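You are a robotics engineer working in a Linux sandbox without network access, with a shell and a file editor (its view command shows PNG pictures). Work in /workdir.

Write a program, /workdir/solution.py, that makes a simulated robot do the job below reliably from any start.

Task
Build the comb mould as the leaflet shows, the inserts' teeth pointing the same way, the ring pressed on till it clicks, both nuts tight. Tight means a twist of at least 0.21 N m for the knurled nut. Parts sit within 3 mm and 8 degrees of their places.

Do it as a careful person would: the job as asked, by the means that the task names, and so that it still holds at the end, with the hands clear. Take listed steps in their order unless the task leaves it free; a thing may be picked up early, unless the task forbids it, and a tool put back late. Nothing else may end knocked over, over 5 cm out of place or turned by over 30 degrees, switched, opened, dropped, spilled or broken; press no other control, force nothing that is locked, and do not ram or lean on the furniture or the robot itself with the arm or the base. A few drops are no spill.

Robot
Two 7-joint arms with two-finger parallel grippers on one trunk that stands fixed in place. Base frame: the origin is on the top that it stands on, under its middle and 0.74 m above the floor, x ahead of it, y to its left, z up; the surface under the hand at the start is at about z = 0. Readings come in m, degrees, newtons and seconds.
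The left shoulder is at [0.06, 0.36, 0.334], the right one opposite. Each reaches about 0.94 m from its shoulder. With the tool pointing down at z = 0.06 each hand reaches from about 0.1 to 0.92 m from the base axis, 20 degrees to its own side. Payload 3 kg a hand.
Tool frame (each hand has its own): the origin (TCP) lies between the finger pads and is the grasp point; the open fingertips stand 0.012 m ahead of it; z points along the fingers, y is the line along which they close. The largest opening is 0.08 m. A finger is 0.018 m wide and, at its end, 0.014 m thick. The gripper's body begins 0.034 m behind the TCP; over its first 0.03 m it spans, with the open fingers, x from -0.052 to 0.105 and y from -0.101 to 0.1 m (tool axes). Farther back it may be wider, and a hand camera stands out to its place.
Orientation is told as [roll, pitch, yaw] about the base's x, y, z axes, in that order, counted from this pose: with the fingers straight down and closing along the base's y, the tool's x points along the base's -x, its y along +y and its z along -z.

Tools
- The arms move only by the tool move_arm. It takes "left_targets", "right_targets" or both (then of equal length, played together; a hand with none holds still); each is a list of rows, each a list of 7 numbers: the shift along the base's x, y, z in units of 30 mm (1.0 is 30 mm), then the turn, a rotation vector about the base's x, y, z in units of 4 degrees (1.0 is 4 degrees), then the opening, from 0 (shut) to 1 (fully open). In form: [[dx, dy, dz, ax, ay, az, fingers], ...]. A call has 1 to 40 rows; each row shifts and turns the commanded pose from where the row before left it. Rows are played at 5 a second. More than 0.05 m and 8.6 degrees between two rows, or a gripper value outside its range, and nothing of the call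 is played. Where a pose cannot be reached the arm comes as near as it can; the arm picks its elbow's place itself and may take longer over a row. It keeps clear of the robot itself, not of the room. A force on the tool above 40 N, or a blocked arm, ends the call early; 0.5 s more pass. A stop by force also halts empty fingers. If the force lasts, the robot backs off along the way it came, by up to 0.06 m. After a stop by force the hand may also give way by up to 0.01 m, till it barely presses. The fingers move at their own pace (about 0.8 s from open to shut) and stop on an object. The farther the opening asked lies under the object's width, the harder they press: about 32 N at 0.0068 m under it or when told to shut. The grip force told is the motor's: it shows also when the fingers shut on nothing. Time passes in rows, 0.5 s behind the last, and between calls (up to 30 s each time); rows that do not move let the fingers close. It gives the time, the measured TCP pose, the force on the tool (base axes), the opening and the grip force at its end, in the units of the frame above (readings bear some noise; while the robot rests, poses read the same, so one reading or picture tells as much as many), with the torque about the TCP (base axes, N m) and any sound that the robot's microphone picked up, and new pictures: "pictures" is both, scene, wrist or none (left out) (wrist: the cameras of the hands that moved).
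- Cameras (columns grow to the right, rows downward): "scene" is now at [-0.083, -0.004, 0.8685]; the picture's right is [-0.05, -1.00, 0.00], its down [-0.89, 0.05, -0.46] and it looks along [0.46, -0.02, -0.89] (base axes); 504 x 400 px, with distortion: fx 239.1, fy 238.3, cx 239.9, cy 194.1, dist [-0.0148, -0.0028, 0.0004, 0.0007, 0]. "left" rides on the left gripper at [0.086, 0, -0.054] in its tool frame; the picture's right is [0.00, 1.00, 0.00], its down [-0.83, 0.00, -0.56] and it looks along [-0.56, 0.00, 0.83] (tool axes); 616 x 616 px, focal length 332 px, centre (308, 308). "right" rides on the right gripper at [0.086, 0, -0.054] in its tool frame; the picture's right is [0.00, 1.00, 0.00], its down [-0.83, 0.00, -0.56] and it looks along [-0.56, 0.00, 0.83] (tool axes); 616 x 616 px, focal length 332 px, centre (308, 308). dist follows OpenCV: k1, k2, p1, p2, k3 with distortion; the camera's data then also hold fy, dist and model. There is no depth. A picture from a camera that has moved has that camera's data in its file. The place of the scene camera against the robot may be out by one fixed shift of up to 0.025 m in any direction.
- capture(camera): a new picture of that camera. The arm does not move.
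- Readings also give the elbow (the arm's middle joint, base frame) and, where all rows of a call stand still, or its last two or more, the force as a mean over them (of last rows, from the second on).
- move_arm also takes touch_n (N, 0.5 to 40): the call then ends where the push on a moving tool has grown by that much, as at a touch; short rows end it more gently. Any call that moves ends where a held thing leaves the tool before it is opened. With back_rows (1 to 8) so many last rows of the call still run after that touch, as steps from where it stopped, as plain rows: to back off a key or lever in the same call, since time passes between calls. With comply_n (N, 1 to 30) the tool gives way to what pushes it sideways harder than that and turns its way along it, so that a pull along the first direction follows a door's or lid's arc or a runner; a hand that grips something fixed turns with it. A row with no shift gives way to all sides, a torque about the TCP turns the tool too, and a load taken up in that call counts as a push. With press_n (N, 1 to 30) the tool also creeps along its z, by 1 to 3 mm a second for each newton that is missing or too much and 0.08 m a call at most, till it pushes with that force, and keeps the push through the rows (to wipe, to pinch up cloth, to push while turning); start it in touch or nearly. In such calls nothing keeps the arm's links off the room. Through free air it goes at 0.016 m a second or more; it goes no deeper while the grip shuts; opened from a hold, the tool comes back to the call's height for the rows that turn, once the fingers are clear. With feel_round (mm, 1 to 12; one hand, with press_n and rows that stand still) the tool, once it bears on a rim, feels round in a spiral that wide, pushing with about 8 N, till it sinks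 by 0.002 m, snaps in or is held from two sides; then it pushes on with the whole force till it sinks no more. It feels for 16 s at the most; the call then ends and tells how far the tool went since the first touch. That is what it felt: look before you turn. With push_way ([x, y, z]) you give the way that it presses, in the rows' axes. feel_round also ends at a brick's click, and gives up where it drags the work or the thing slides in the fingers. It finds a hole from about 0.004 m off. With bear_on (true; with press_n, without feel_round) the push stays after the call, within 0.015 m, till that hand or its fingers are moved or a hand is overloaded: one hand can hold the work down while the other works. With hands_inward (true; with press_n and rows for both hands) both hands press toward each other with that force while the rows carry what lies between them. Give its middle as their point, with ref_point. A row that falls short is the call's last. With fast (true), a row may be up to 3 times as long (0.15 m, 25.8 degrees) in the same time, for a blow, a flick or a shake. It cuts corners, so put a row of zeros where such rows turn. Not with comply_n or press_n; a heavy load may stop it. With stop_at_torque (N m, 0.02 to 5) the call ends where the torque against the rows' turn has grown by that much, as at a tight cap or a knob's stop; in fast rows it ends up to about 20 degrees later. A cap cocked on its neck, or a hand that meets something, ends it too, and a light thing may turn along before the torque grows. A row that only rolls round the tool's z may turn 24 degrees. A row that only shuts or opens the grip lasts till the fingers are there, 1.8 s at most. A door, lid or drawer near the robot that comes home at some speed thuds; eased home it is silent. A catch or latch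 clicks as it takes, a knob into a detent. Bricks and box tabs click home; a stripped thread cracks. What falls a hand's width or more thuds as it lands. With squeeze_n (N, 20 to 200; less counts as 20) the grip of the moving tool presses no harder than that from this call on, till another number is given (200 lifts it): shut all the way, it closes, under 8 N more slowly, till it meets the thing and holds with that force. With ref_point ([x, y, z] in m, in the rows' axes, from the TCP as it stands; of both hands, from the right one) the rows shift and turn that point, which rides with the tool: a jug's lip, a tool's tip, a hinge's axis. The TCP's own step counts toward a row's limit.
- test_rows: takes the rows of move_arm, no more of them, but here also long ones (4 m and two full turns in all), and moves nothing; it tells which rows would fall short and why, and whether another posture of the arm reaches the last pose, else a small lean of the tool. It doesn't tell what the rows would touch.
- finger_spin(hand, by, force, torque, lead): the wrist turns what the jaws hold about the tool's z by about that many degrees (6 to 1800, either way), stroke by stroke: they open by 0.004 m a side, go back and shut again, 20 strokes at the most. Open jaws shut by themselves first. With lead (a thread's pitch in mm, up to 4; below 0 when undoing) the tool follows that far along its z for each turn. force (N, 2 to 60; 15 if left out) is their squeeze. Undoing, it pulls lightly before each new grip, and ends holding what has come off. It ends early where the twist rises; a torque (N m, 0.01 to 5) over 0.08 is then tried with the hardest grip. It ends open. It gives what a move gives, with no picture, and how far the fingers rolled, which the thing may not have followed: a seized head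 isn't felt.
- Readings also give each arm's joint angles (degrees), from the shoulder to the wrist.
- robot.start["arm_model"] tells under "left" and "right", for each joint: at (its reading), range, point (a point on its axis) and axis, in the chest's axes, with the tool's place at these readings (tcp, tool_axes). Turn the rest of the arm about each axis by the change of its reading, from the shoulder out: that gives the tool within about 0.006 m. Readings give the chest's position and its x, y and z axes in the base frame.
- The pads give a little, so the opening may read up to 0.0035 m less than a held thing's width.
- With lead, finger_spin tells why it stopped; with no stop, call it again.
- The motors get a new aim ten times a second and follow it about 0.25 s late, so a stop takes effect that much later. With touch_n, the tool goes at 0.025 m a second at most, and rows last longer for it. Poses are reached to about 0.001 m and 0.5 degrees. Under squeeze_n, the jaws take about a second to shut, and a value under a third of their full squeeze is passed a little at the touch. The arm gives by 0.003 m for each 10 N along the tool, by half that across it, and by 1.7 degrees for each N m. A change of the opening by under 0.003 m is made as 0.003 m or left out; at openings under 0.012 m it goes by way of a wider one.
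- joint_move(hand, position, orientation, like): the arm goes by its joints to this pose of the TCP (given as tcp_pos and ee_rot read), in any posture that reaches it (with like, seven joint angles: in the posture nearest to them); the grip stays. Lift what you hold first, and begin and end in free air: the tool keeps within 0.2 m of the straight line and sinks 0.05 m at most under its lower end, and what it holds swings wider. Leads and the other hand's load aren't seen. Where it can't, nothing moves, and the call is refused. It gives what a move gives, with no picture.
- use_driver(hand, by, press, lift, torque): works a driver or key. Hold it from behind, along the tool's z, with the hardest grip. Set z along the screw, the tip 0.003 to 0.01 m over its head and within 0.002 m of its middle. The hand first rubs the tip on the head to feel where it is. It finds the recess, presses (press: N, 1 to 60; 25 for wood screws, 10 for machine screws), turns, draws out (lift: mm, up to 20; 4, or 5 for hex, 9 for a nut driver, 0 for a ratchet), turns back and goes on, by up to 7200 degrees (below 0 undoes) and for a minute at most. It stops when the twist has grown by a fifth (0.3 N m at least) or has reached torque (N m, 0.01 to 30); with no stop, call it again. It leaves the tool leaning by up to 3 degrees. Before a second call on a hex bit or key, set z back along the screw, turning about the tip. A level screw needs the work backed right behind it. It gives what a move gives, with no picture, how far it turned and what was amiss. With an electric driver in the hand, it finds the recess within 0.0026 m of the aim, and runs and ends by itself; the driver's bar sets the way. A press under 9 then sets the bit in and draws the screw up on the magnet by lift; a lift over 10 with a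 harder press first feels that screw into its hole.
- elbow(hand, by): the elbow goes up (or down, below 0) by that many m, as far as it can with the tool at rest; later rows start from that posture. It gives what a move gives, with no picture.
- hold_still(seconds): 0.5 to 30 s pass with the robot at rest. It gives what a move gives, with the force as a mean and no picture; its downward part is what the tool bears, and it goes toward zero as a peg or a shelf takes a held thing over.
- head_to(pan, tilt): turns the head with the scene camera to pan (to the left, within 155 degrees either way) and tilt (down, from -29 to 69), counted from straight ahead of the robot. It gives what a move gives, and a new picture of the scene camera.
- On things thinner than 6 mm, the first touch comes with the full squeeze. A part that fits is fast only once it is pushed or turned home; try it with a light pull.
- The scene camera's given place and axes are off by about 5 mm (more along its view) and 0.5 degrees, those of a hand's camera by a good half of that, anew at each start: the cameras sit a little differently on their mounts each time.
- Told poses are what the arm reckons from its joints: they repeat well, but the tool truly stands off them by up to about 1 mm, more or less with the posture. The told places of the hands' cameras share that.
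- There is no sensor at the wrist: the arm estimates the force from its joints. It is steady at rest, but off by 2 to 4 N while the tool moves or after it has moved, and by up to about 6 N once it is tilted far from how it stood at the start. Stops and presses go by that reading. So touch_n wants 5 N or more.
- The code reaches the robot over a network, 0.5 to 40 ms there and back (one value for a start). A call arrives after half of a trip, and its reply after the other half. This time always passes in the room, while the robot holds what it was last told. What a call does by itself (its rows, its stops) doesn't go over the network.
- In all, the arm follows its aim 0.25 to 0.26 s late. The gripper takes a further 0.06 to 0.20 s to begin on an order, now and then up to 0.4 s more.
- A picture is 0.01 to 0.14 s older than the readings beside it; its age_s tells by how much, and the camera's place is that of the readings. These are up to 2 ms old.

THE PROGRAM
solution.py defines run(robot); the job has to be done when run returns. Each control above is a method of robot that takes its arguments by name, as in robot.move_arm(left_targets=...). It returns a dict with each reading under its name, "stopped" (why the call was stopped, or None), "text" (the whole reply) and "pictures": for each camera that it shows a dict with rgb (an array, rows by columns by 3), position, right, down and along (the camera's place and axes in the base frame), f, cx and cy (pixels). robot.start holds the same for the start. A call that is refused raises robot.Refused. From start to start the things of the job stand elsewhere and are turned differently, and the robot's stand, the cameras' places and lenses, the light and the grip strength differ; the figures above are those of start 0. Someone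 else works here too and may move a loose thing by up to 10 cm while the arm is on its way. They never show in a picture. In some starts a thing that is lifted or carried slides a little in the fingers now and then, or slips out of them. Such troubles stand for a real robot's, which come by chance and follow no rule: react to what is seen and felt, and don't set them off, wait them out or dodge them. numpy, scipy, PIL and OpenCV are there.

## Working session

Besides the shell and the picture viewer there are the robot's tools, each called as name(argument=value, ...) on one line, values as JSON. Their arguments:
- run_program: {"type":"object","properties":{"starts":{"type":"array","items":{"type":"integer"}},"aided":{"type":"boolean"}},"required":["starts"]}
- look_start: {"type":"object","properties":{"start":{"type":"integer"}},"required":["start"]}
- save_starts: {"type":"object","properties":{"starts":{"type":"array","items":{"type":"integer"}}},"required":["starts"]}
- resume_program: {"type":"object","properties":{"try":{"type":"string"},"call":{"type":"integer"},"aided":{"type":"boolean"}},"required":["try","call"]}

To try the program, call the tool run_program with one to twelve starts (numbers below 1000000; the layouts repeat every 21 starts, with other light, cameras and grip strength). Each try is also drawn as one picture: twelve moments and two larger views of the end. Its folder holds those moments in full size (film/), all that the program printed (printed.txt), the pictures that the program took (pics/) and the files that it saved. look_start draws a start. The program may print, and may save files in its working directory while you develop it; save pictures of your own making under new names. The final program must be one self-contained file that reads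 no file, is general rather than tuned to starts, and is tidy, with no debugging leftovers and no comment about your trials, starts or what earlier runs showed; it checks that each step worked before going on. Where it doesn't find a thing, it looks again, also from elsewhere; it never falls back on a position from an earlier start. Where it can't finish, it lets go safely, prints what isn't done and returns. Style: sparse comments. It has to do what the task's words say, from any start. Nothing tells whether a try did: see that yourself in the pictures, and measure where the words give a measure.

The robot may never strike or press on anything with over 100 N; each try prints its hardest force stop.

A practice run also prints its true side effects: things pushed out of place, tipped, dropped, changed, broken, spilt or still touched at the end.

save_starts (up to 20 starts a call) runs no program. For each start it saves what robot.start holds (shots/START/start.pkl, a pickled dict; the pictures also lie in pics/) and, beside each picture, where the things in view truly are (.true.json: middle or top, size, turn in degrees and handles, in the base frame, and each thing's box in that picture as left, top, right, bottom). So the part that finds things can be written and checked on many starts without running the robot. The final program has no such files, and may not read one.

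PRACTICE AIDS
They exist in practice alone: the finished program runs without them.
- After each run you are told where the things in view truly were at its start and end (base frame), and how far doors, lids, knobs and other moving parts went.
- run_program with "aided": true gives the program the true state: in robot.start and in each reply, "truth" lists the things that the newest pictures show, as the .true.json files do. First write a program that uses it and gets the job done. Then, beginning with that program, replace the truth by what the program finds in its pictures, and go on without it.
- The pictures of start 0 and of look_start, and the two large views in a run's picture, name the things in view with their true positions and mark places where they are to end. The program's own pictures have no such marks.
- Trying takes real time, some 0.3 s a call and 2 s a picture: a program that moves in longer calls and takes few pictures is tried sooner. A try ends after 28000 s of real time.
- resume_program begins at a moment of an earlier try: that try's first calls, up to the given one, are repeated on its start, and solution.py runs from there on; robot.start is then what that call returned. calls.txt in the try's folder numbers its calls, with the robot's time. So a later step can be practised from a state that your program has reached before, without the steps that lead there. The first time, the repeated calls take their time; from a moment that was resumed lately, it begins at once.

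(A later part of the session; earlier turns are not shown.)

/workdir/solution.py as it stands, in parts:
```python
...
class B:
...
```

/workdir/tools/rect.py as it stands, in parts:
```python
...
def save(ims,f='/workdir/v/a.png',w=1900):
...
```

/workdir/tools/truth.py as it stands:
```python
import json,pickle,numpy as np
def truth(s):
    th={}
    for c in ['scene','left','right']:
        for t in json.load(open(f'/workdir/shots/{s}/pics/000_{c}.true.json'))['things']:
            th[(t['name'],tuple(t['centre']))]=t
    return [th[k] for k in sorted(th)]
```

View /workdir/v/c.png

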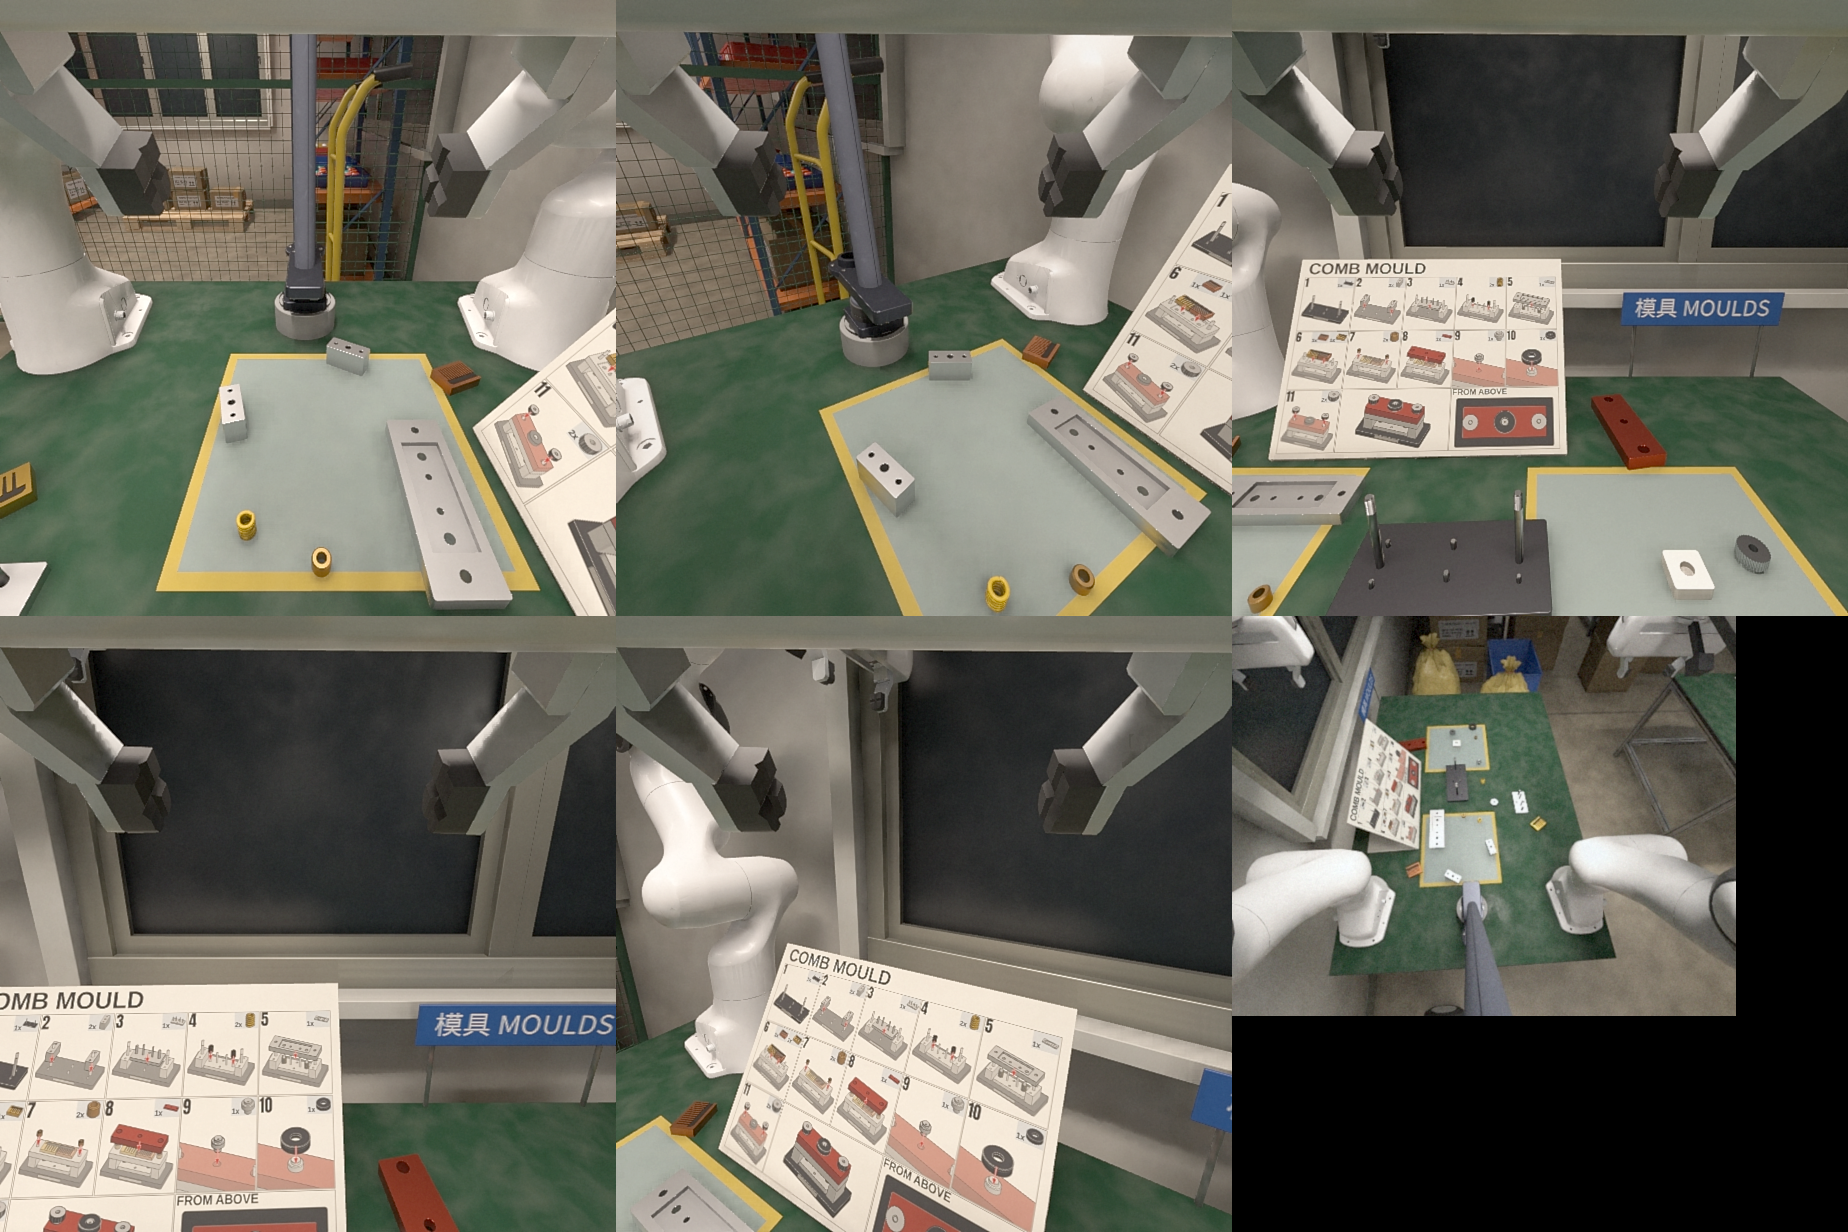

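```bash
cd /workdir; python3 - <<'E'
import sys; sys.path.insert(0,'tools')
from rect import *
np.set_printoptions(precision=3,suppress=True)
L=pickle.load(open('runs/007_start0/room.pkl','rb'))
def ray(k,x,y):
    p=L[k][1]; u=616-(x-616*(k%3)); v=616-(y-616*(k//3))
    d=np.array(p['along'])+(u-308)/332*np.array(p['right'])+(v-308)/332*np.array(p['down'])
    return np.array(p['position']),d/np.linalg.norm(d)
def tri(*a):
    A=0;b=0
    for k,x,y in a:
        o,d=ray(k,x,y); M=np.eye(3)-np.outer(d,d); A=A+M; b=b+M@o
    return np.linalg.solve(A,b)
def gnd(k,x,y,z=0):
    o,d=ray(k,x,y); return o+d*(z-o[2])/d[2]
print('post foot front',gnd(0,305,339),'sides',gnd(0,276,327),gnd(0,334,327),gnd(1,880,366),gnd(1,843,352))
print('bracket front',tri((0,305,292),(1,897,318)),tri((0,305,272),(1,897,305)),'pole',tri((0,305,268),(1,870,288)),tri((0,305,40),(1,825,40)))
print('bench back',gnd(2,1600,377),gnd(2,1780,377),'sign',tri((2,1623,293),(3,421,1006),(4,1205,1070)),tri((2,1621,324),(3,417,1046),(4,1192,1122)),gnd(2,1630,376),gnd(2,1752,376))
print('window corner',tri((2,1403,246),(3,131,934),(4,901,925)),tri((2,1664,246),(3,470,934)))
print('leaflet',tri((2,1561,259),(3,338,984),(4,1077,1009)),tri((2,1302,259),(4,788,943)),gnd(2,1567,453),gnd(2,1269,459),gnd(4,719,1150))
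# sill: line along x; intersect in yz
def yz(*a):
    A=0;b=0
    for k,x,y in a:
        o,d=ray(k,x,y); o=o[1:]; d=d[1:]/np.linalg.norm(d[1:]); M=np.eye(2)-np.outer(d,d); A=A+M; b=b+M@o
    return np.linalg.solve(A,b)
print('sill',yz((2,1590,293),(3,380,1003)),yz((2,1590,308),(3,380,1020)))
print('left base', [gnd(0,x,y) for x,y in((575,372),(490,352),(458,312))], [gnd(0,x,y) for x,y in((60,373),(128,350),(152,310))])
E
```

```text
post foot front [ 0.05  -0.006  0.   ] sides [ 0.015 -0.055  0.   ] [0.016 0.043 0.   ] [ 0.045 -0.021  0.   ] [-0.012 -0.056  0.   ]
bracket front [ 0.077 -0.005  0.096] [ 0.083 -0.007  0.124] pole [-0.008 -0.006  0.097] [-0.086 -0.003  0.387]
bench back [ 0.727  0.438 -0.   ] [1.109 0.435 0.   ] sign [0.765 0.433 0.185] [0.762 0.421 0.125] [0.792 0.442 0.   ] [1.053 0.44  0.   ]
window corner [0.309 0.519 0.268] [0.869 0.524 0.267]
leaflet [0.635 0.35  0.263] [0.216 0.337 0.265] [0.639 0.206 0.   ] [0.212 0.195 0.   ] [0.218 0.186 0.   ]
sill [0.452 0.18 ] [0.458 0.147]
left base [array([0.13 , 0.369, 0.   ]), array([0.085, 0.272, 0.   ]), array([-0.031,  0.269,  0.   ])] [array([ 0.128, -0.347,  0.   ]), array([ 0.077, -0.276,  0.   ]), array([-0.043, -0.288,  0.   ])]
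```

```bash
cd /workdir
mkdir -p src; cat > src/a_geom.py <<'E'
"""Builds the comb mould: finds the parts with the cameras and stacks them in the leaflet's order."""
import itertools

import cv2
import numpy as np
from scipy import ndimage
from scipy.spatial.transform import Rotation

MM = 1e-3
HANDS = ("left", "right")
DOWN = np.diag([-1.0, 1.0, -1.0, 1.0])


# ---------------------------------------------------------------- geometry

def shift(x=0.0, y=0.0, z=0.0):
    T = np.eye(4)
    T[:3, 3] = x, y, z
    return T


def turn(x=0.0, y=0.0, z=0.0):
    T = np.eye(4)
    T[:3, :3] = Rotation.from_rotvec([x, y, z], degrees=True).as_matrix()
    return T


def planar(x, y, yaw=0.0, z=0.0):
    return shift(x, y, z) @ turn(z=yaw)


def nudge(v):
    """The pose change for three shifts (m) and a rotation vector (rad)."""
    return shift(*v[:3]) @ turn(*np.degrees(v[3:6]))


def inv(T):
    return np.linalg.inv(T)


def apply(T, points):
    return points @ np.swapaxes(T[..., :3, :3], -1, -2) + T[..., None, :3, 3]


def yaw_of(T):
    return np.degrees(np.arctan2(T[1, 0], T[0, 0]))


def tilt_of(T):
    return np.degrees(np.arccos(min(1.0, abs(T[2, 2]))))


def rotvec_of(T):
    return Rotation.from_matrix(T[..., :3, :3]).as_rotvec()


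def flat(T, z=0.0):
    return planar(T[0, 3], T[1, 3], yaw_of(T), z)


def gap(A, B):
    return float(np.hypot(*(A[:2, 3] - B[:2, 3])))


def wrap(angle, period=360.0):
    return (angle + period / 2) % period - period / 2


def unit(v):
    return v / (np.linalg.norm(v, axis=-1, keepdims=True) + 1e-12)


def grid(*axes):
    return np.stack(np.meshgrid(*axes, indexing="ij"), -1).reshape(-1, len(axes))


def span(a, b, step):
    return np.linspace(a, b, int(np.ceil(np.linalg.norm(np.subtract(b, a)) / step)) + 1)
E
cat > tools/t_bench.py <<'E'
import sys; sys.path.insert(0,'tools'); sys.path.insert(0,'src')
from a_geom import *
from rect import save
from truth import *
def rectify(p,xs,ys,z=0):
    X=np.dstack([*np.meshgrid(xs,ys,indexing='ij'),np.full((len(xs),len(ys)),z)])
    c=(X-p['position'])@np.array([p['right'],p['down'],p['along']]).T
    u=c[...,0]/c[...,2];v=c[...,1]/c[...,2];r=u*u+v*v;k=p['dist'];s=1+k[0]*r+k[1]*r*r
    return cv2.remap(p['rgb'],(p['cx']+p['f']*u*s).astype('f4'),(p['cy']+p['fy']*v*s).astype('f4'),cv2.INTER_LINEAR)
ims=[]
for s in (0,2,6,10,11,13,17,20):
    p=pickle.load(open(f'shots/{s}/start.pkl','rb'))['pictures']['scene']
    im=rectify(p,np.arange(1.4,-.4,-.004),np.arange(1.,-.85,-.004))
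    ims.append((255*(im/255)**.7).astype('u1'))
save(ims,'v/a.png')
E
python3 tools/t_bench.py
```

```text
(no output)
```

View /workdir/v/a.png

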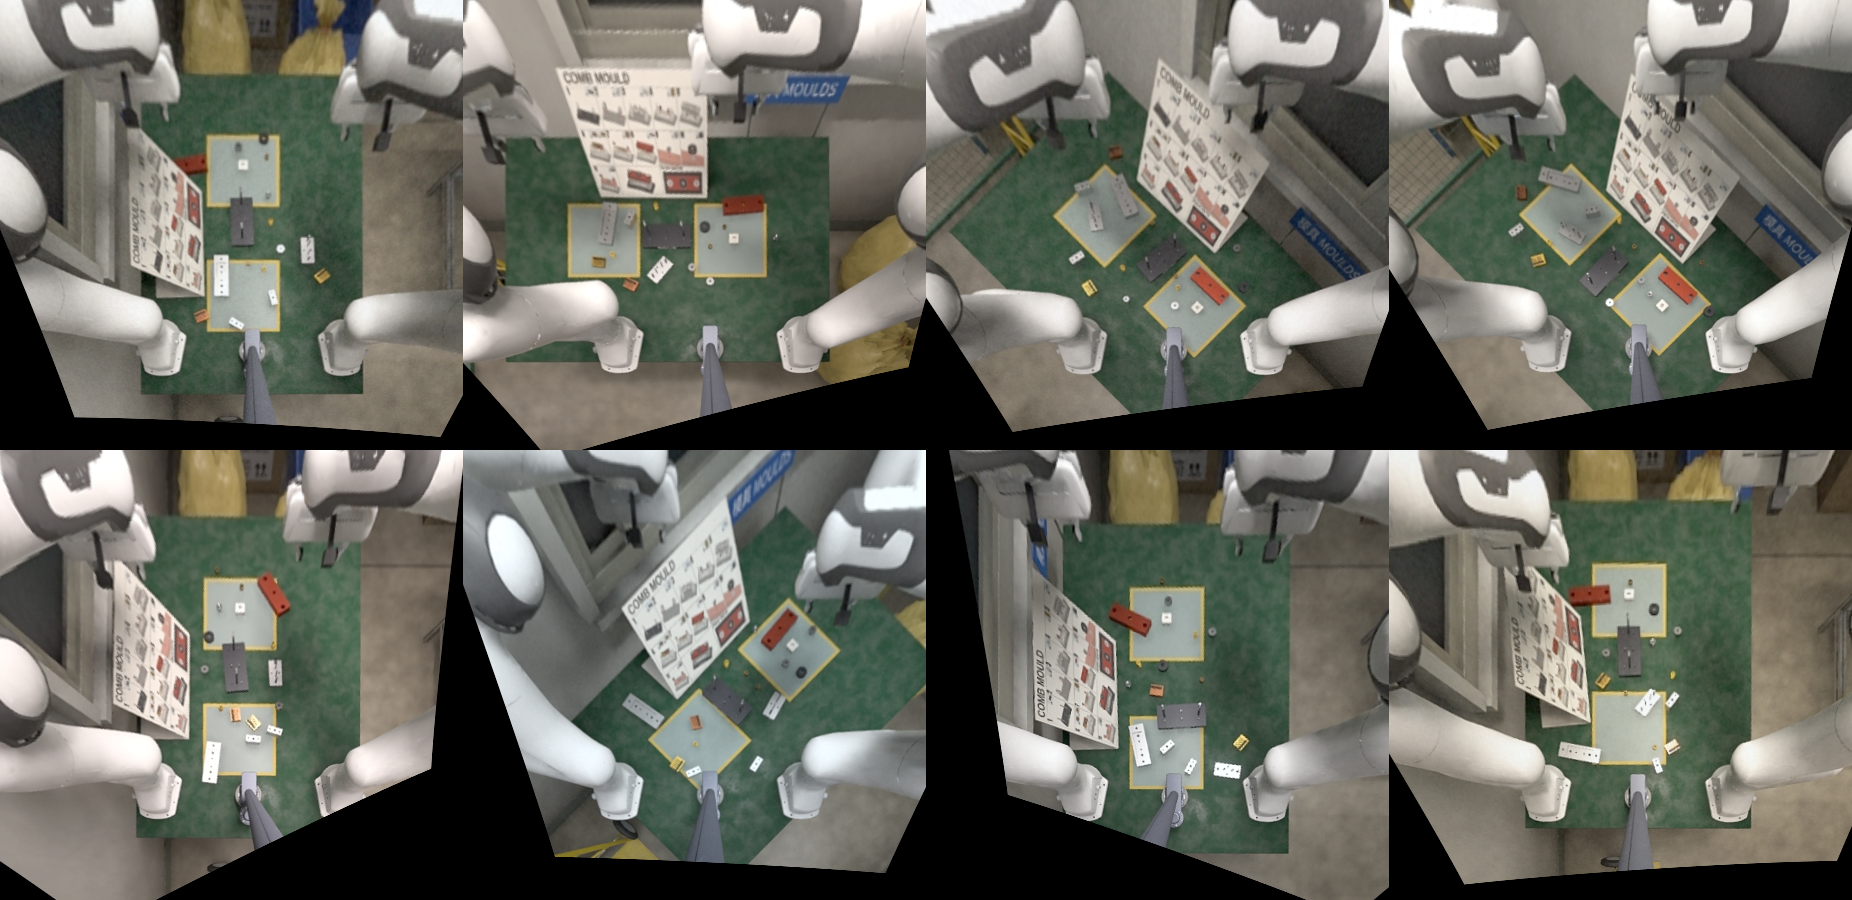

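```bash
cd /workdir; cat > src/b_shapes.py <<'E'


# ---------------------------------------------------------------- shapes

class Shape:
    """Edges to match in pictures and boxes that take up room; sizes are given in mm."""

    def __init__(self, length, width, height, period=180.0, step=1.5):
        self.size = np.array([length, width, height]) * MM
        self.period, self.step = period, step
        self.round = period == 0
        self.rows = np.zeros((0, 11))
        self.boxes = np.zeros((0, 6))

    def edge(self, points, tangents, facing=(0, 0, 1), radius=0.0, weight=1.0):
        columns = (points * MM, tangents, facing, [radius * MM], [weight])
        rows = [np.broadcast_to(c, (len(points), np.shape(c)[-1])) for c in columns]
        self.rows = np.vstack([self.rows, np.hstack(rows)])
        return self

    def line(self, a, b, **how):
        return self.edge(span(a, b, self.step), unit(np.subtract(b, a)), **how)

    def frame(self, length, width, z, foot=False, corner=3, weight=1.0):
        for n, reach, half in (((1, 0, 0), length, width), ((0, 1, 0), width, length)):
            for out in (np.array(n), -np.array(n)):
                middle, side = out * reach / 2 + (0, 0, z), np.cross((0, 0, 1), out) * (half / 2 - corner)
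                self.line(middle - side, middle + side, facing=out if foot else (0, 0, 1), weight=weight)
        return self

    def circle(self, diameter, z, at=((0, 0),), foot=False, weight=1.0):
        a = np.linspace(0, 2 * np.pi, max(16, int(np.pi * diameter / min(self.step, 1.0))), endpoint=False)
        out = np.column_stack([np.cos(a), np.sin(a), 0 * a])
        for x, y in at:
            self.edge(out * diameter / 2 + (x, y, z), np.cross((0, 0, 1), out),
                      facing=out if foot else (0, 0, 1), weight=weight)
        return self

    def box(self, length, width, low, high, at=((0, 0),)):
        for x, y in at:
            box = np.array([x, y, (low + high) / 2, length / 2, width / 2, (high - low) / 2])
            self.boxes = np.vstack([self.boxes, box * MM])
        return self

    def slab(self, length, width, height):
        self.box(length, width, 0, height).frame(length, width, height)
        return self.frame(length, width, 0, foot=True, weight=0.3)

    def rod(self, diameter, low, high, at=((0, 0),), weight=1.0):
        for (x, y), side in itertools.product(at, (-1, 1)):
            self.line((x, y, low + 1), (x, y, high - 1.5), facing=(0, 0, 0),
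                      radius=side * diameter / 2, weight=weight)
        return self.box(diameter, diameter, low, high, at)

    def drum(self, diameter, height, weight=1.0):
        return self.rod(diameter, 0, height, weight=weight).circle(diameter, 0, foot=True, weight=0.5 * weight)


def pair(x, y=0):
    return (-x, -y), (x, y)


def comb_insert(side, teeth):
    """Half of the comb: the teeth point along -y and the spine is closed towards side * x."""
    s = Shape(50, 38, 14, period=360, step=1.0).slab(50, 38, 14)
    s.line((side * 17, 14.5, 14), (-side * 23, 14.5, 14)).line((side * 21, 7, 14), (side * 21, 11, 14))
    for x, width in teeth:
        for e in (-1, 1):
            s.edge(span((x + e * width / 2, 4, 14), (x + e * width / 3, -14, 14), 3), (0, 1, 0), weight=0.3)
    return s


STUD, RETURN_PIN, EJECTOR_PIN = 66, 38, 16
SHAPES = {
    "base": Shape(190, 90, 97, step=2.0).slab(190, 90, 12).rod(8, 12, 97, pair(STUD)).circle(6.4, 97, pair(STUD)),
    "spacer": Shape(24, 56, 32).slab(24, 56, 32).circle(9.2, 32).circle(6.2, 32, pair(0, 19)),
    "ejector": Shape(100, 50, 48).slab(100, 50, 8).circle(6.8, 8, pair(0, 15))
    .rod(8, 8, 35, pair(RETURN_PIN), 0.5).rod(5, 8, 48, pair(EJECTOR_PIN), 0.5),
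    "spring": Shape(16, 16, 22, 0).drum(15.6, 22, 0.5).circle(15.6, 20.5).circle(9.4, 20.5),
    "cavity": Shape(160, 56, 16, step=2.0).slab(160, 56, 16).frame(101, 39, 16, corner=1).circle(8.8, 16, pair(STUD))
    .circle(9.4, 8, pair(RETURN_PIN)).circle(6.4, 8, pair(EJECTOR_PIN)),
    "brass": comb_insert(-1, [(-12.5 + 7 * i, 2.8) for i in range(6)]),
    "copper": comb_insert(1, [(-21.9 + 3.63 * i, 1.4) for i in range(12)]),
    "bush": Shape(16, 16, 14, 0).drum(16, 14).circle(14, 14).circle(8.8, 14),
    "top": Shape(160, 56, 20, step=2.0).slab(160, 56, 20).circle(16.6, 20, pair(STUD)).circle(12.4, 20),
    "sprue": Shape(22, 22, 23, 0).box(22, 22, 0, 23).circle(21, 18.5).circle(14.5, 23),
    "ring": Shape(42, 42, 12, 0).drum(42, 12).circle(41, 12).circle(15.6, 12),
    "nut": Shape(30, 30, 16, 0).drum(30, 16).circle(30, 16).circle(8.6, 16),
    "stand": Shape(36, 36, 14, 90).slab(36, 36, 14).circle(14, 14),
}
E
cat > src/c_vision.py <<'E'


# ---------------------------------------------------------------- pictures

class Thing:
    def __init__(self, kind, pose, shape=None):
        self.kind, self.pose, self.shape = kind, pose, shape or SHAPES[kind]
        self.seated = False

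    def blocks(self):
        return [(self.pose @ shift(*b[:3]), b[3:]) for b in self.shape.boxes]


class Eye:
    """How a camera truly sits against its told place."""

    def __init__(self):
        self.error = np.zeros(6)


class View:
    def __init__(self, picture, eye, mount=None, opening=0.08):
        self.eye, self.mount = eye, mount
        self.told = np.eye(4)
        axes = np.array([picture[k] for k in ("right", "down", "along")]).T
        self.told[:3, :3] = Rotation.from_matrix(axes).as_matrix()
        self.told[:3, 3] = picture["position"]
        self.focal = np.array([picture["f"], picture.get("fy", picture["f"])])
        self.middle = np.array([picture["cx"], picture["cy"]]) - 0.5
        self.radial = picture.get("dist", [0, 0])[:2]
        self.rgb = np.ascontiguousarray(picture["rgb"], np.uint8)
        self.tool = None if mount is None else self.told @ inv(mount)
        self.blind = [] if mount is None else [(self.tool @ T, half) for T, half in hand_boxes(opening)[:5]]
        self.cached_field = None

    @property
    def pose(self):
        return self.told @ nudge(self.eye.error)

    def project(self, points):
        pose = self.pose
        c = (points - pose[:3, 3]) @ pose[:3, :3]
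        uv = c[..., :2] / np.maximum(c[..., 2:], 1e-3)
        r2 = np.minimum((uv ** 2).sum(-1, keepdims=True), 3.0)
        return uv * (1 + self.radial[0] * r2 + self.radial[1] * r2 ** 2) * self.focal + self.middle

    def inside(self, uv, border=5):
        return ((uv > border) & (uv < np.array(self.rgb.shape[1::-1]) - 1 - border)).all(-1)

    def sample(self, uv, image=None):
        image = self.rgb.astype(np.float32) if image is None else image
        flat_uv = np.clip(uv.reshape(-1, 2), -9, 9999).astype(np.float32)
        count = len(flat_uv)
        padded = np.resize(flat_uv, (count // 1024 + 1, 1024, 2))
        out = cv2.remap(image, padded, None, cv2.INTER_LINEAR)
        return out.reshape(padded.size // 2, -1)[:count].reshape(*uv.shape[:-1], -1)

    def sees(self, points, blocks=()):
        """Which points lie in the picture with neither the hand nor a block before them."""
        seen = self.inside(self.project(points))
        camera = self.pose[:3, 3]
        for T, half in [*self.blind, *blocks]:
            a, b = (points[seen] - T[:3, 3]) @ T[:3, :3], (camera - T[:3, 3]) @ T[:3, :3]
            with np.errstate(all="ignore"):
                t0, t1 = (-half - a) / (b - a), (half - a) / (b - a)
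            enter, leave = np.minimum(t0, t1).max(1), np.maximum(t0, t1).min(1)
            seen[seen] = ~((enter < leave) & (leave > 0.01) & (enter < 1))
        return seen

    @property
    def field(self):
        if self.cached_field is None:
            self.cached_field = direction_field(self.rgb, 1.0)
        return self.cached_field


def direction_field(image, blur):
    """Edge direction as a doubled-angle vector that is about 1 long on any clear edge."""
    level = cv2.GaussianBlur(np.log(image.astype(np.float32) + 20), (0, 0), 0.7)
    gu, gv = (cv2.Sobel(level, cv2.CV_32F, *d, scale=1 / 8) for d in ((1, 0), (0, 1)))
    tensor = np.dstack([(gu * gu - gv * gv).sum(2), 2 * (gu * gv).sum(2), (gu * gu + gv * gv).sum(2)])
    tensor = cv2.GaussianBlur(tensor, (0, 0), blur)
    around = cv2.GaussianBlur(tensor[..., 2], (0, 0), 3 * blur)
    return tensor[..., :2] / (0.75 * tensor[..., 2] + 0.5 * around + 0.035 ** 2)[..., None]


def outline(view, thing, others=()):
    """The thing's edge points that the view can show: places and tangents in its own frame, weights."""
    rows = thing.shape.rows
    to_camera = unit(apply(inv(thing.pose), view.pose[None, :3, 3]) - rows[:, :3])
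    points = rows[:, :3] + rows[:, 9:10] * unit(np.cross(rows[:, 3:6], to_camera))
    facing = (rows[:, 6:9] * to_camera).sum(1)
    seen = np.where(rows[:, 6:9].any(1), facing > 0.12, np.abs(to_camera[:, 2]) < 0.97)
    blocks = [b for o in others if o is not thing and gap(o.pose, thing.pose) < 0.4 for b in o.blocks()]
    seen[seen] = view.sees(apply(thing.pose, points[seen]), blocks)
    low = seen & (rows[:, 9] == 0) & (rows[:, 2] < thing.shape.size[2] - MM)
    if len(thing.shape.boxes) > 1:
        seen[low] = view.sees(apply(thing.pose, points[low]), thing.blocks()[1:])
    return points[seen], rows[seen, 3:6], rows[seen, 10]


def image_edges(view, pose, points, tangents):
    uv = view.project(apply(pose, points))
    along = unit(view.project(apply(pose, points + tangents * 1e-4)) - uv)
    return uv, np.stack([-along[..., 1], along[..., 0]], -1)


def edge_scores(views, thing, poses, others=(), most=120):
    """How well the pictures' edge directions agree with the thing at each of the poses."""
    total, weights = np.zeros(len(poses)), 1e-9
    for view in views:
        points, tangents, weight = outline(view, thing, others)
        if len(points) < 8:
            continue
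        pick = np.linspace(0, len(points) - 1, min(most, len(points))).astype(int)
        for start in range(0, len(poses), 2000):
            uv, n = image_edges(view, poses[start:start + 2000], points[pick], tangents[pick])
            f = view.sample(uv, view.field)
            match = f[..., 0] * (n[..., 0] ** 2 - n[..., 1] ** 2) + f[..., 1] * 2 * n[..., 0] * n[..., 1]
            total[start:start + 2000] += match @ weight[pick] * len(points) / len(pick)
        weights += weight.sum()
    return total / weights


def pose_grid(pose, reach, step, swing=0.0, turn_step=1.0):
    offsets = np.arange(-round(reach / step), round(reach / step) + 1) * step
    turns = np.arange(-round(swing / turn_step), round(swing / turn_step) + 1) * turn_step
    return placed(pose, grid(offsets, offsets, turns))


def placed(frame, xy_yaw):
    T = np.tile(np.eye(4), (len(xy_yaw), 1, 1))
    T[:, :2, 3] = xy_yaw[:, :2]
    T[:, :3, :3] = Rotation.from_euler("z", xy_yaw[:, 2:], degrees=True).as_matrix()
    return frame @ T


def search(views, thing, reach, swing=0.0, others=()):
    """Moves the thing in its own plane to where it matches best."""
    distance = min(np.linalg.norm(v.pose[:3, 3] - thing.pose[:3, 3]) / v.focal[0] for v in views)
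    step = max(2 * distance, reach / 15)
    turn_step = np.degrees(2 * step / np.hypot(*thing.shape.size[:2]))
    poses = pose_grid(thing.pose, reach, step, 0 if thing.shape.round else swing, turn_step)
    scores = edge_scores(views, thing, poses, others)
    thing.pose = poses[scores.argmax()]
    return scores.max()


def find_edges(view, uv, normal, reach):
    """Offset along each normal to the nearest strong edge, its strength and which side is brighter."""
    s = np.arange(-reach - 2, reach + 2.1, 0.5)
    across = np.array([-1.2, 0, 1.2])[:, None, None, None] * (normal[:, ::-1] * (1, -1))[:, None]
    profile = view.sample(uv[:, None] + s[:, None] * normal[:, None] + across).mean(0)
    slope = 2 * ndimage.gaussian_filter1d(profile, 1.2, axis=1, order=1)
    strength = np.linalg.norm(slope, axis=2)
    peak = (strength[:, 1:-1] > strength[:, :-2]) & (strength[:, 1:-1] >= strength[:, 2:]) & (abs(s[1:-1]) <= reach)
    k = (peak * np.sqrt(strength[:, 1:-1]) * np.exp(-(s[1:-1] / reach) ** 2)).argmax(1) + 1
    i = np.arange(len(uv))
    a, b, c = strength[i, k - 1], strength[i, k], strength[i, k + 1]
    offset = s[k] + 0.25 * (a - c) / np.minimum(a - 2 * b + c, -1e-6) * peak[i, k - 1]
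    clear = peak[i, k - 1] * b / np.sqrt(profile[i, k].mean(1) + 20)
    return offset, clear, np.sign(slope[i, k].sum(1))


def sigma(xy, z, tilt, yaw):
    return np.array([xy * MM, xy * MM, z * MM, *np.radians([tilt, tilt, yaw])])


ON_BENCH = sigma(20, 0.4, 0.1, 10)
EYE_SIGMA = sigma(6, 6, 0.5, 0.5)


def fit(views, things, others=(), spread=ON_BENCH, eyes=(), reaches=(4, 3, 2, 2, 1.5, 1.5), anchors=None):
    """Fits the poses, and the given eyes, to the pictures' edges; gives each thing's share of matched edge."""
    anchors = anchors or [t.pose.copy() for t in things]
    count = 6 * (len(things) + len(eyes))
    for reach in reaches:
        H, g, tally = np.zeros((count, count)), np.zeros(count), np.zeros((len(things), 2))
        for (k, thing), view in itertools.product(enumerate(things), views):
            points, tangents, weight = outline(view, thing, others)
            if len(points) < 8:
                continue
            uv, normal = image_edges(view, thing.pose, points, tangents)
            offset, clear, bright = find_edges(view, uv, normal, reach)
            good = clear ** 2 / (clear ** 2 + 0.4 ** 2)
            tally[k] += (weight * good) @ np.exp(-offset ** 2 / 2), weight.sum()
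            to_camera = inv(view.pose) @ thing.pose
            c = apply(to_camera, points)
            pull = np.column_stack([normal, -(normal * c[:, :2]).sum(1) / c[:, 2]]) * view.focal[0] / c[:, 2:]
            own = pull @ to_camera[:3, :3]
            J, columns = [own, np.cross(points, own)], list(range(6 * k, 6 * k + 6))
            if view.eye in eyes:
                J += [-pull, -np.cross(c, pull)]
                columns += list(6 * (len(things) + eyes.index(view.eye)) + np.arange(6))
            J = np.hstack(J)
            w = weight * good / (1 + (offset / (0.4 * reach)) ** 2) ** 2
            # Glare shifts all edges of a thing towards their dark side; that shift is solved for and dropped.
            glare = np.column_stack([J, offset]).T @ (w * bright)
            norm = w.sum() + 4
            H[np.ix_(columns, columns)] += J.T @ (J * w[:, None]) - np.outer(glare[:-1], glare[:-1]) / norm
            g[columns] += J.T @ (w * offset) - glare[:-1] * glare[-1] / norm
        off = [inv(a) @ t.pose for a, t in zip(anchors, things)]
        off = np.concatenate([np.r_[D[:3, 3], rotvec_of(D)] for D in off] + [e.error for e in eyes])
        stiff = np.concatenate([spread] * len(things) + [EYE_SIGMA] * len(eyes)) ** -2
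        steps = np.linalg.solve(H + np.diag(stiff), g - stiff * off).reshape(-1, 6)
        for thing, step in zip(things, steps):
            thing.pose = thing.pose @ nudge(step)
        for eye, step in zip(eyes, steps[len(things):]):
            eye.error = eye.error + step
    return tally[:, 0] / (tally[:, 1] + 5)
E
cat > src/e_arm.py <<'E'


# ---------------------------------------------------------------- the robot's own shape

def hand_boxes(opening):
    """Pads, knuckles, palm, rear box, camera and its bracket, as (pose, half sizes) in the tool frame."""
    y = opening / 2 / MM
    boxes = [((0, s * (y + 7.2), 3), (9, 7.2, 9), 0) for s in (-1, 1)]
    boxes += [((0, s * (y + 15), -21), (11, 12, 15), 0) for s in (-1, 1)]
    boxes += [((0, 0, -74), (24, 102, 39), 0), ((-36, 0, -64), (16, 17, 18), 0),
              ((94, 0, -68), (14, 16, 14), -34), ((56, 0, -86), (30, 10, 6), -21)]
    return [(shift(*np.multiply(c, MM)) @ turn(y=pitch), np.multiply(half, MM)) for c, half, pitch in boxes]
E
cat > tools/dev.py <<'E'
import sys,glob,pickle,time,os
sys.path.insert(0,'/workdir/tools')
src=''.join(open(f).read() for f in sorted(glob.glob('/workdir/src/*.py')))
open('/tmp/_sol.py','w').write(src); sys.path.insert(0,'/tmp')
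from _sol import *
from rect import save
from truth import truth
np.set_printoptions(precision=2,suppress=True,linewidth=170)
KIND={'mould base':'base','ejector plate':'ejector','spacer block':'spacer','return spring':'spring','cavity plate':'cavity','brass comb insert':'brass','copper comb insert':'copper','guide bush':'bush','top plate':'top','sprue bush':'sprue','locating ring':'ring','knurled nut':'nut','bush stand':'stand'}
def true_things(tr): return [Thing(KIND[t['name']],planar(*t['centre'][:2],t['yaw'],t['foot_top_z'][0])) for t in tr if t['name'] in KIND]
MOUNT0=np.eye(4); MOUNT0[:3,:3]=Rotation.from_matrix(np.array([[0,1,0],[-.8271,0,-.562],[-.562,0,.8271]]).T).as_matrix(); MOUNT0[:3,3]=[.086,0,-.054]
def overlay(view,things,size=440,centre=None,r=None,others=None,gam=.7):
    t=centre or things[0]
    uv=view.project(apply(t.pose,t.shape.rows[:,:3])); uv=np.clip(uv,0,615); c=(uv.max(0)+uv.min(0))/2
    r=r or np.ptp(uv,axis=0).max()/2+10; s=size/2/r
    M=np.array([[-s,0,size/2+s*c[0]],[0,-s,size/2+s*c[1]]])
    im=cv2.warpAffine(view.rgb,M,(size,size),flags=cv2.INTER_CUBIC); im=(255*(im/255.)**gam).astype('u1')
    for th in things:
        p,_,_=outline(view,th,things if others is None else others)
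        for q in view.project(apply(th.pose,p))@M[:,:2].T+M[:,2]: cv2.circle(im,tuple((q*16).astype(int)),14,(255,0,255),-1,cv2.LINE_AA,4)
    return im
E
cat > tools/t_fit.py <<'E'
from dev import *
L=pickle.load(open('runs/004_start2/close.pkl','rb'))
eyes=[Eye(),Eye()]
V=[View(l[1],eyes[i>16],MOUNT0) for i,l in enumerate(L)]
th=true_things(truth(2))+[Thing('spacer',planar(0.239,0.425,-31))]
t0=[t.pose.copy() for t in th]
# eyes alone first
eyes[0].error[2]=.008
eyes[1].error[0]=-.005
t=time.time()
big=[t for t in th if t.kind in('base','cavity','top','ejector','spacer','stand','ring','nut')]
print(fit(V,big,th,sigma(1,.1,.05,1),eyes,(12,10,8,6,4,3,2,2)),time.time()-t)
print(fit(V,th,th,sigma(20,.1,.05,10),eyes,(4,3,2,2,1.5,1.5,1.5)),time.time()-t)
for e in eyes: print(e.error[:3]*1e3,np.degrees(e.error[3:]))
for a,t in zip(t0,th): D=inv(a)@t.pose; print(t.kind,(t.pose-a)[:3,3]*1e3,np.degrees(rotvec_of(D)))
pickle.dump((V,th),open('/tmp/close_fit.pkl','wb'))
def near(k): return min(th,key=lambda t:np.linalg.norm(V[k].project(t.pose[:3,3])-308))
save([overlay(V[k],th,470,near(k)) for k in (0,4,8,10,12,14,17,19,21,25,29,27)])
E
python3 tools/t_fit.py
```

```text
[0.87 0.77 0.84 0.78 0.75 0.78 0.66 0.86 0.87 0.84] 3.3267734050750732
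[0.82 0.87 0.78 0.74 0.87 0.78 0.76 0.78 0.76 0.8  0.68 0.71 0.8  0.86 0.64 0.87 0.83] 7.603179693222046
[-0.42 -0.17  8.45] [ 0.02  0.17 -0.17]
[-5.7  -0.62 -1.25] [-0.23 -0.06 -0.15]
brass [-1.11  0.04  0.37] [ 0.02 -0.   -0.52]
stand [-0.81  0.25 -0.25] [-0.02  0.02  0.04]
cavity [-0.61 -0.25  0.3 ] [-0.09 -0.05  0.22]
copper [-0.98  0.28  0.11] [-0.01  0.01  0.15]
ejector [-1.    0.12  1.66] [0.01 0.   0.18]
bush [-0.74 -0.2   0.03] [ -0.    -0.   -22.87]
bush [-0.69  0.2  -0.06] [0.   0.   8.81]
nut [-0.66 -0.17 -0.12] [-0.01 -0.01 -9.99]
nut [-1.09 -0.   -0.03] [-0.03 -0.03  0.58]
ring [-1.02 -0.23 -0.26] [-0.08 -0.07 -7.67]
base [-0.84  0.19  2.17] [ 0.09 -0.18  0.01]
spring [-0.53  0.6   0.05] [ 0.  -0.   6.1]
spring [-0.53  0.52  0.07] [ 0.   -0.   -3.04]
spacer [-1.06  0.27 -0.05] [ 0.   -0.01 -0.06]
sprue [-0.33  0.06  0.01] [0. 0. 0.]
top [-0.54  0.91 -0.18] [-0.02  0.    0.18]
spacer [-0.65  0.32  0.01] [ 0.   -0.   -0.11]
```

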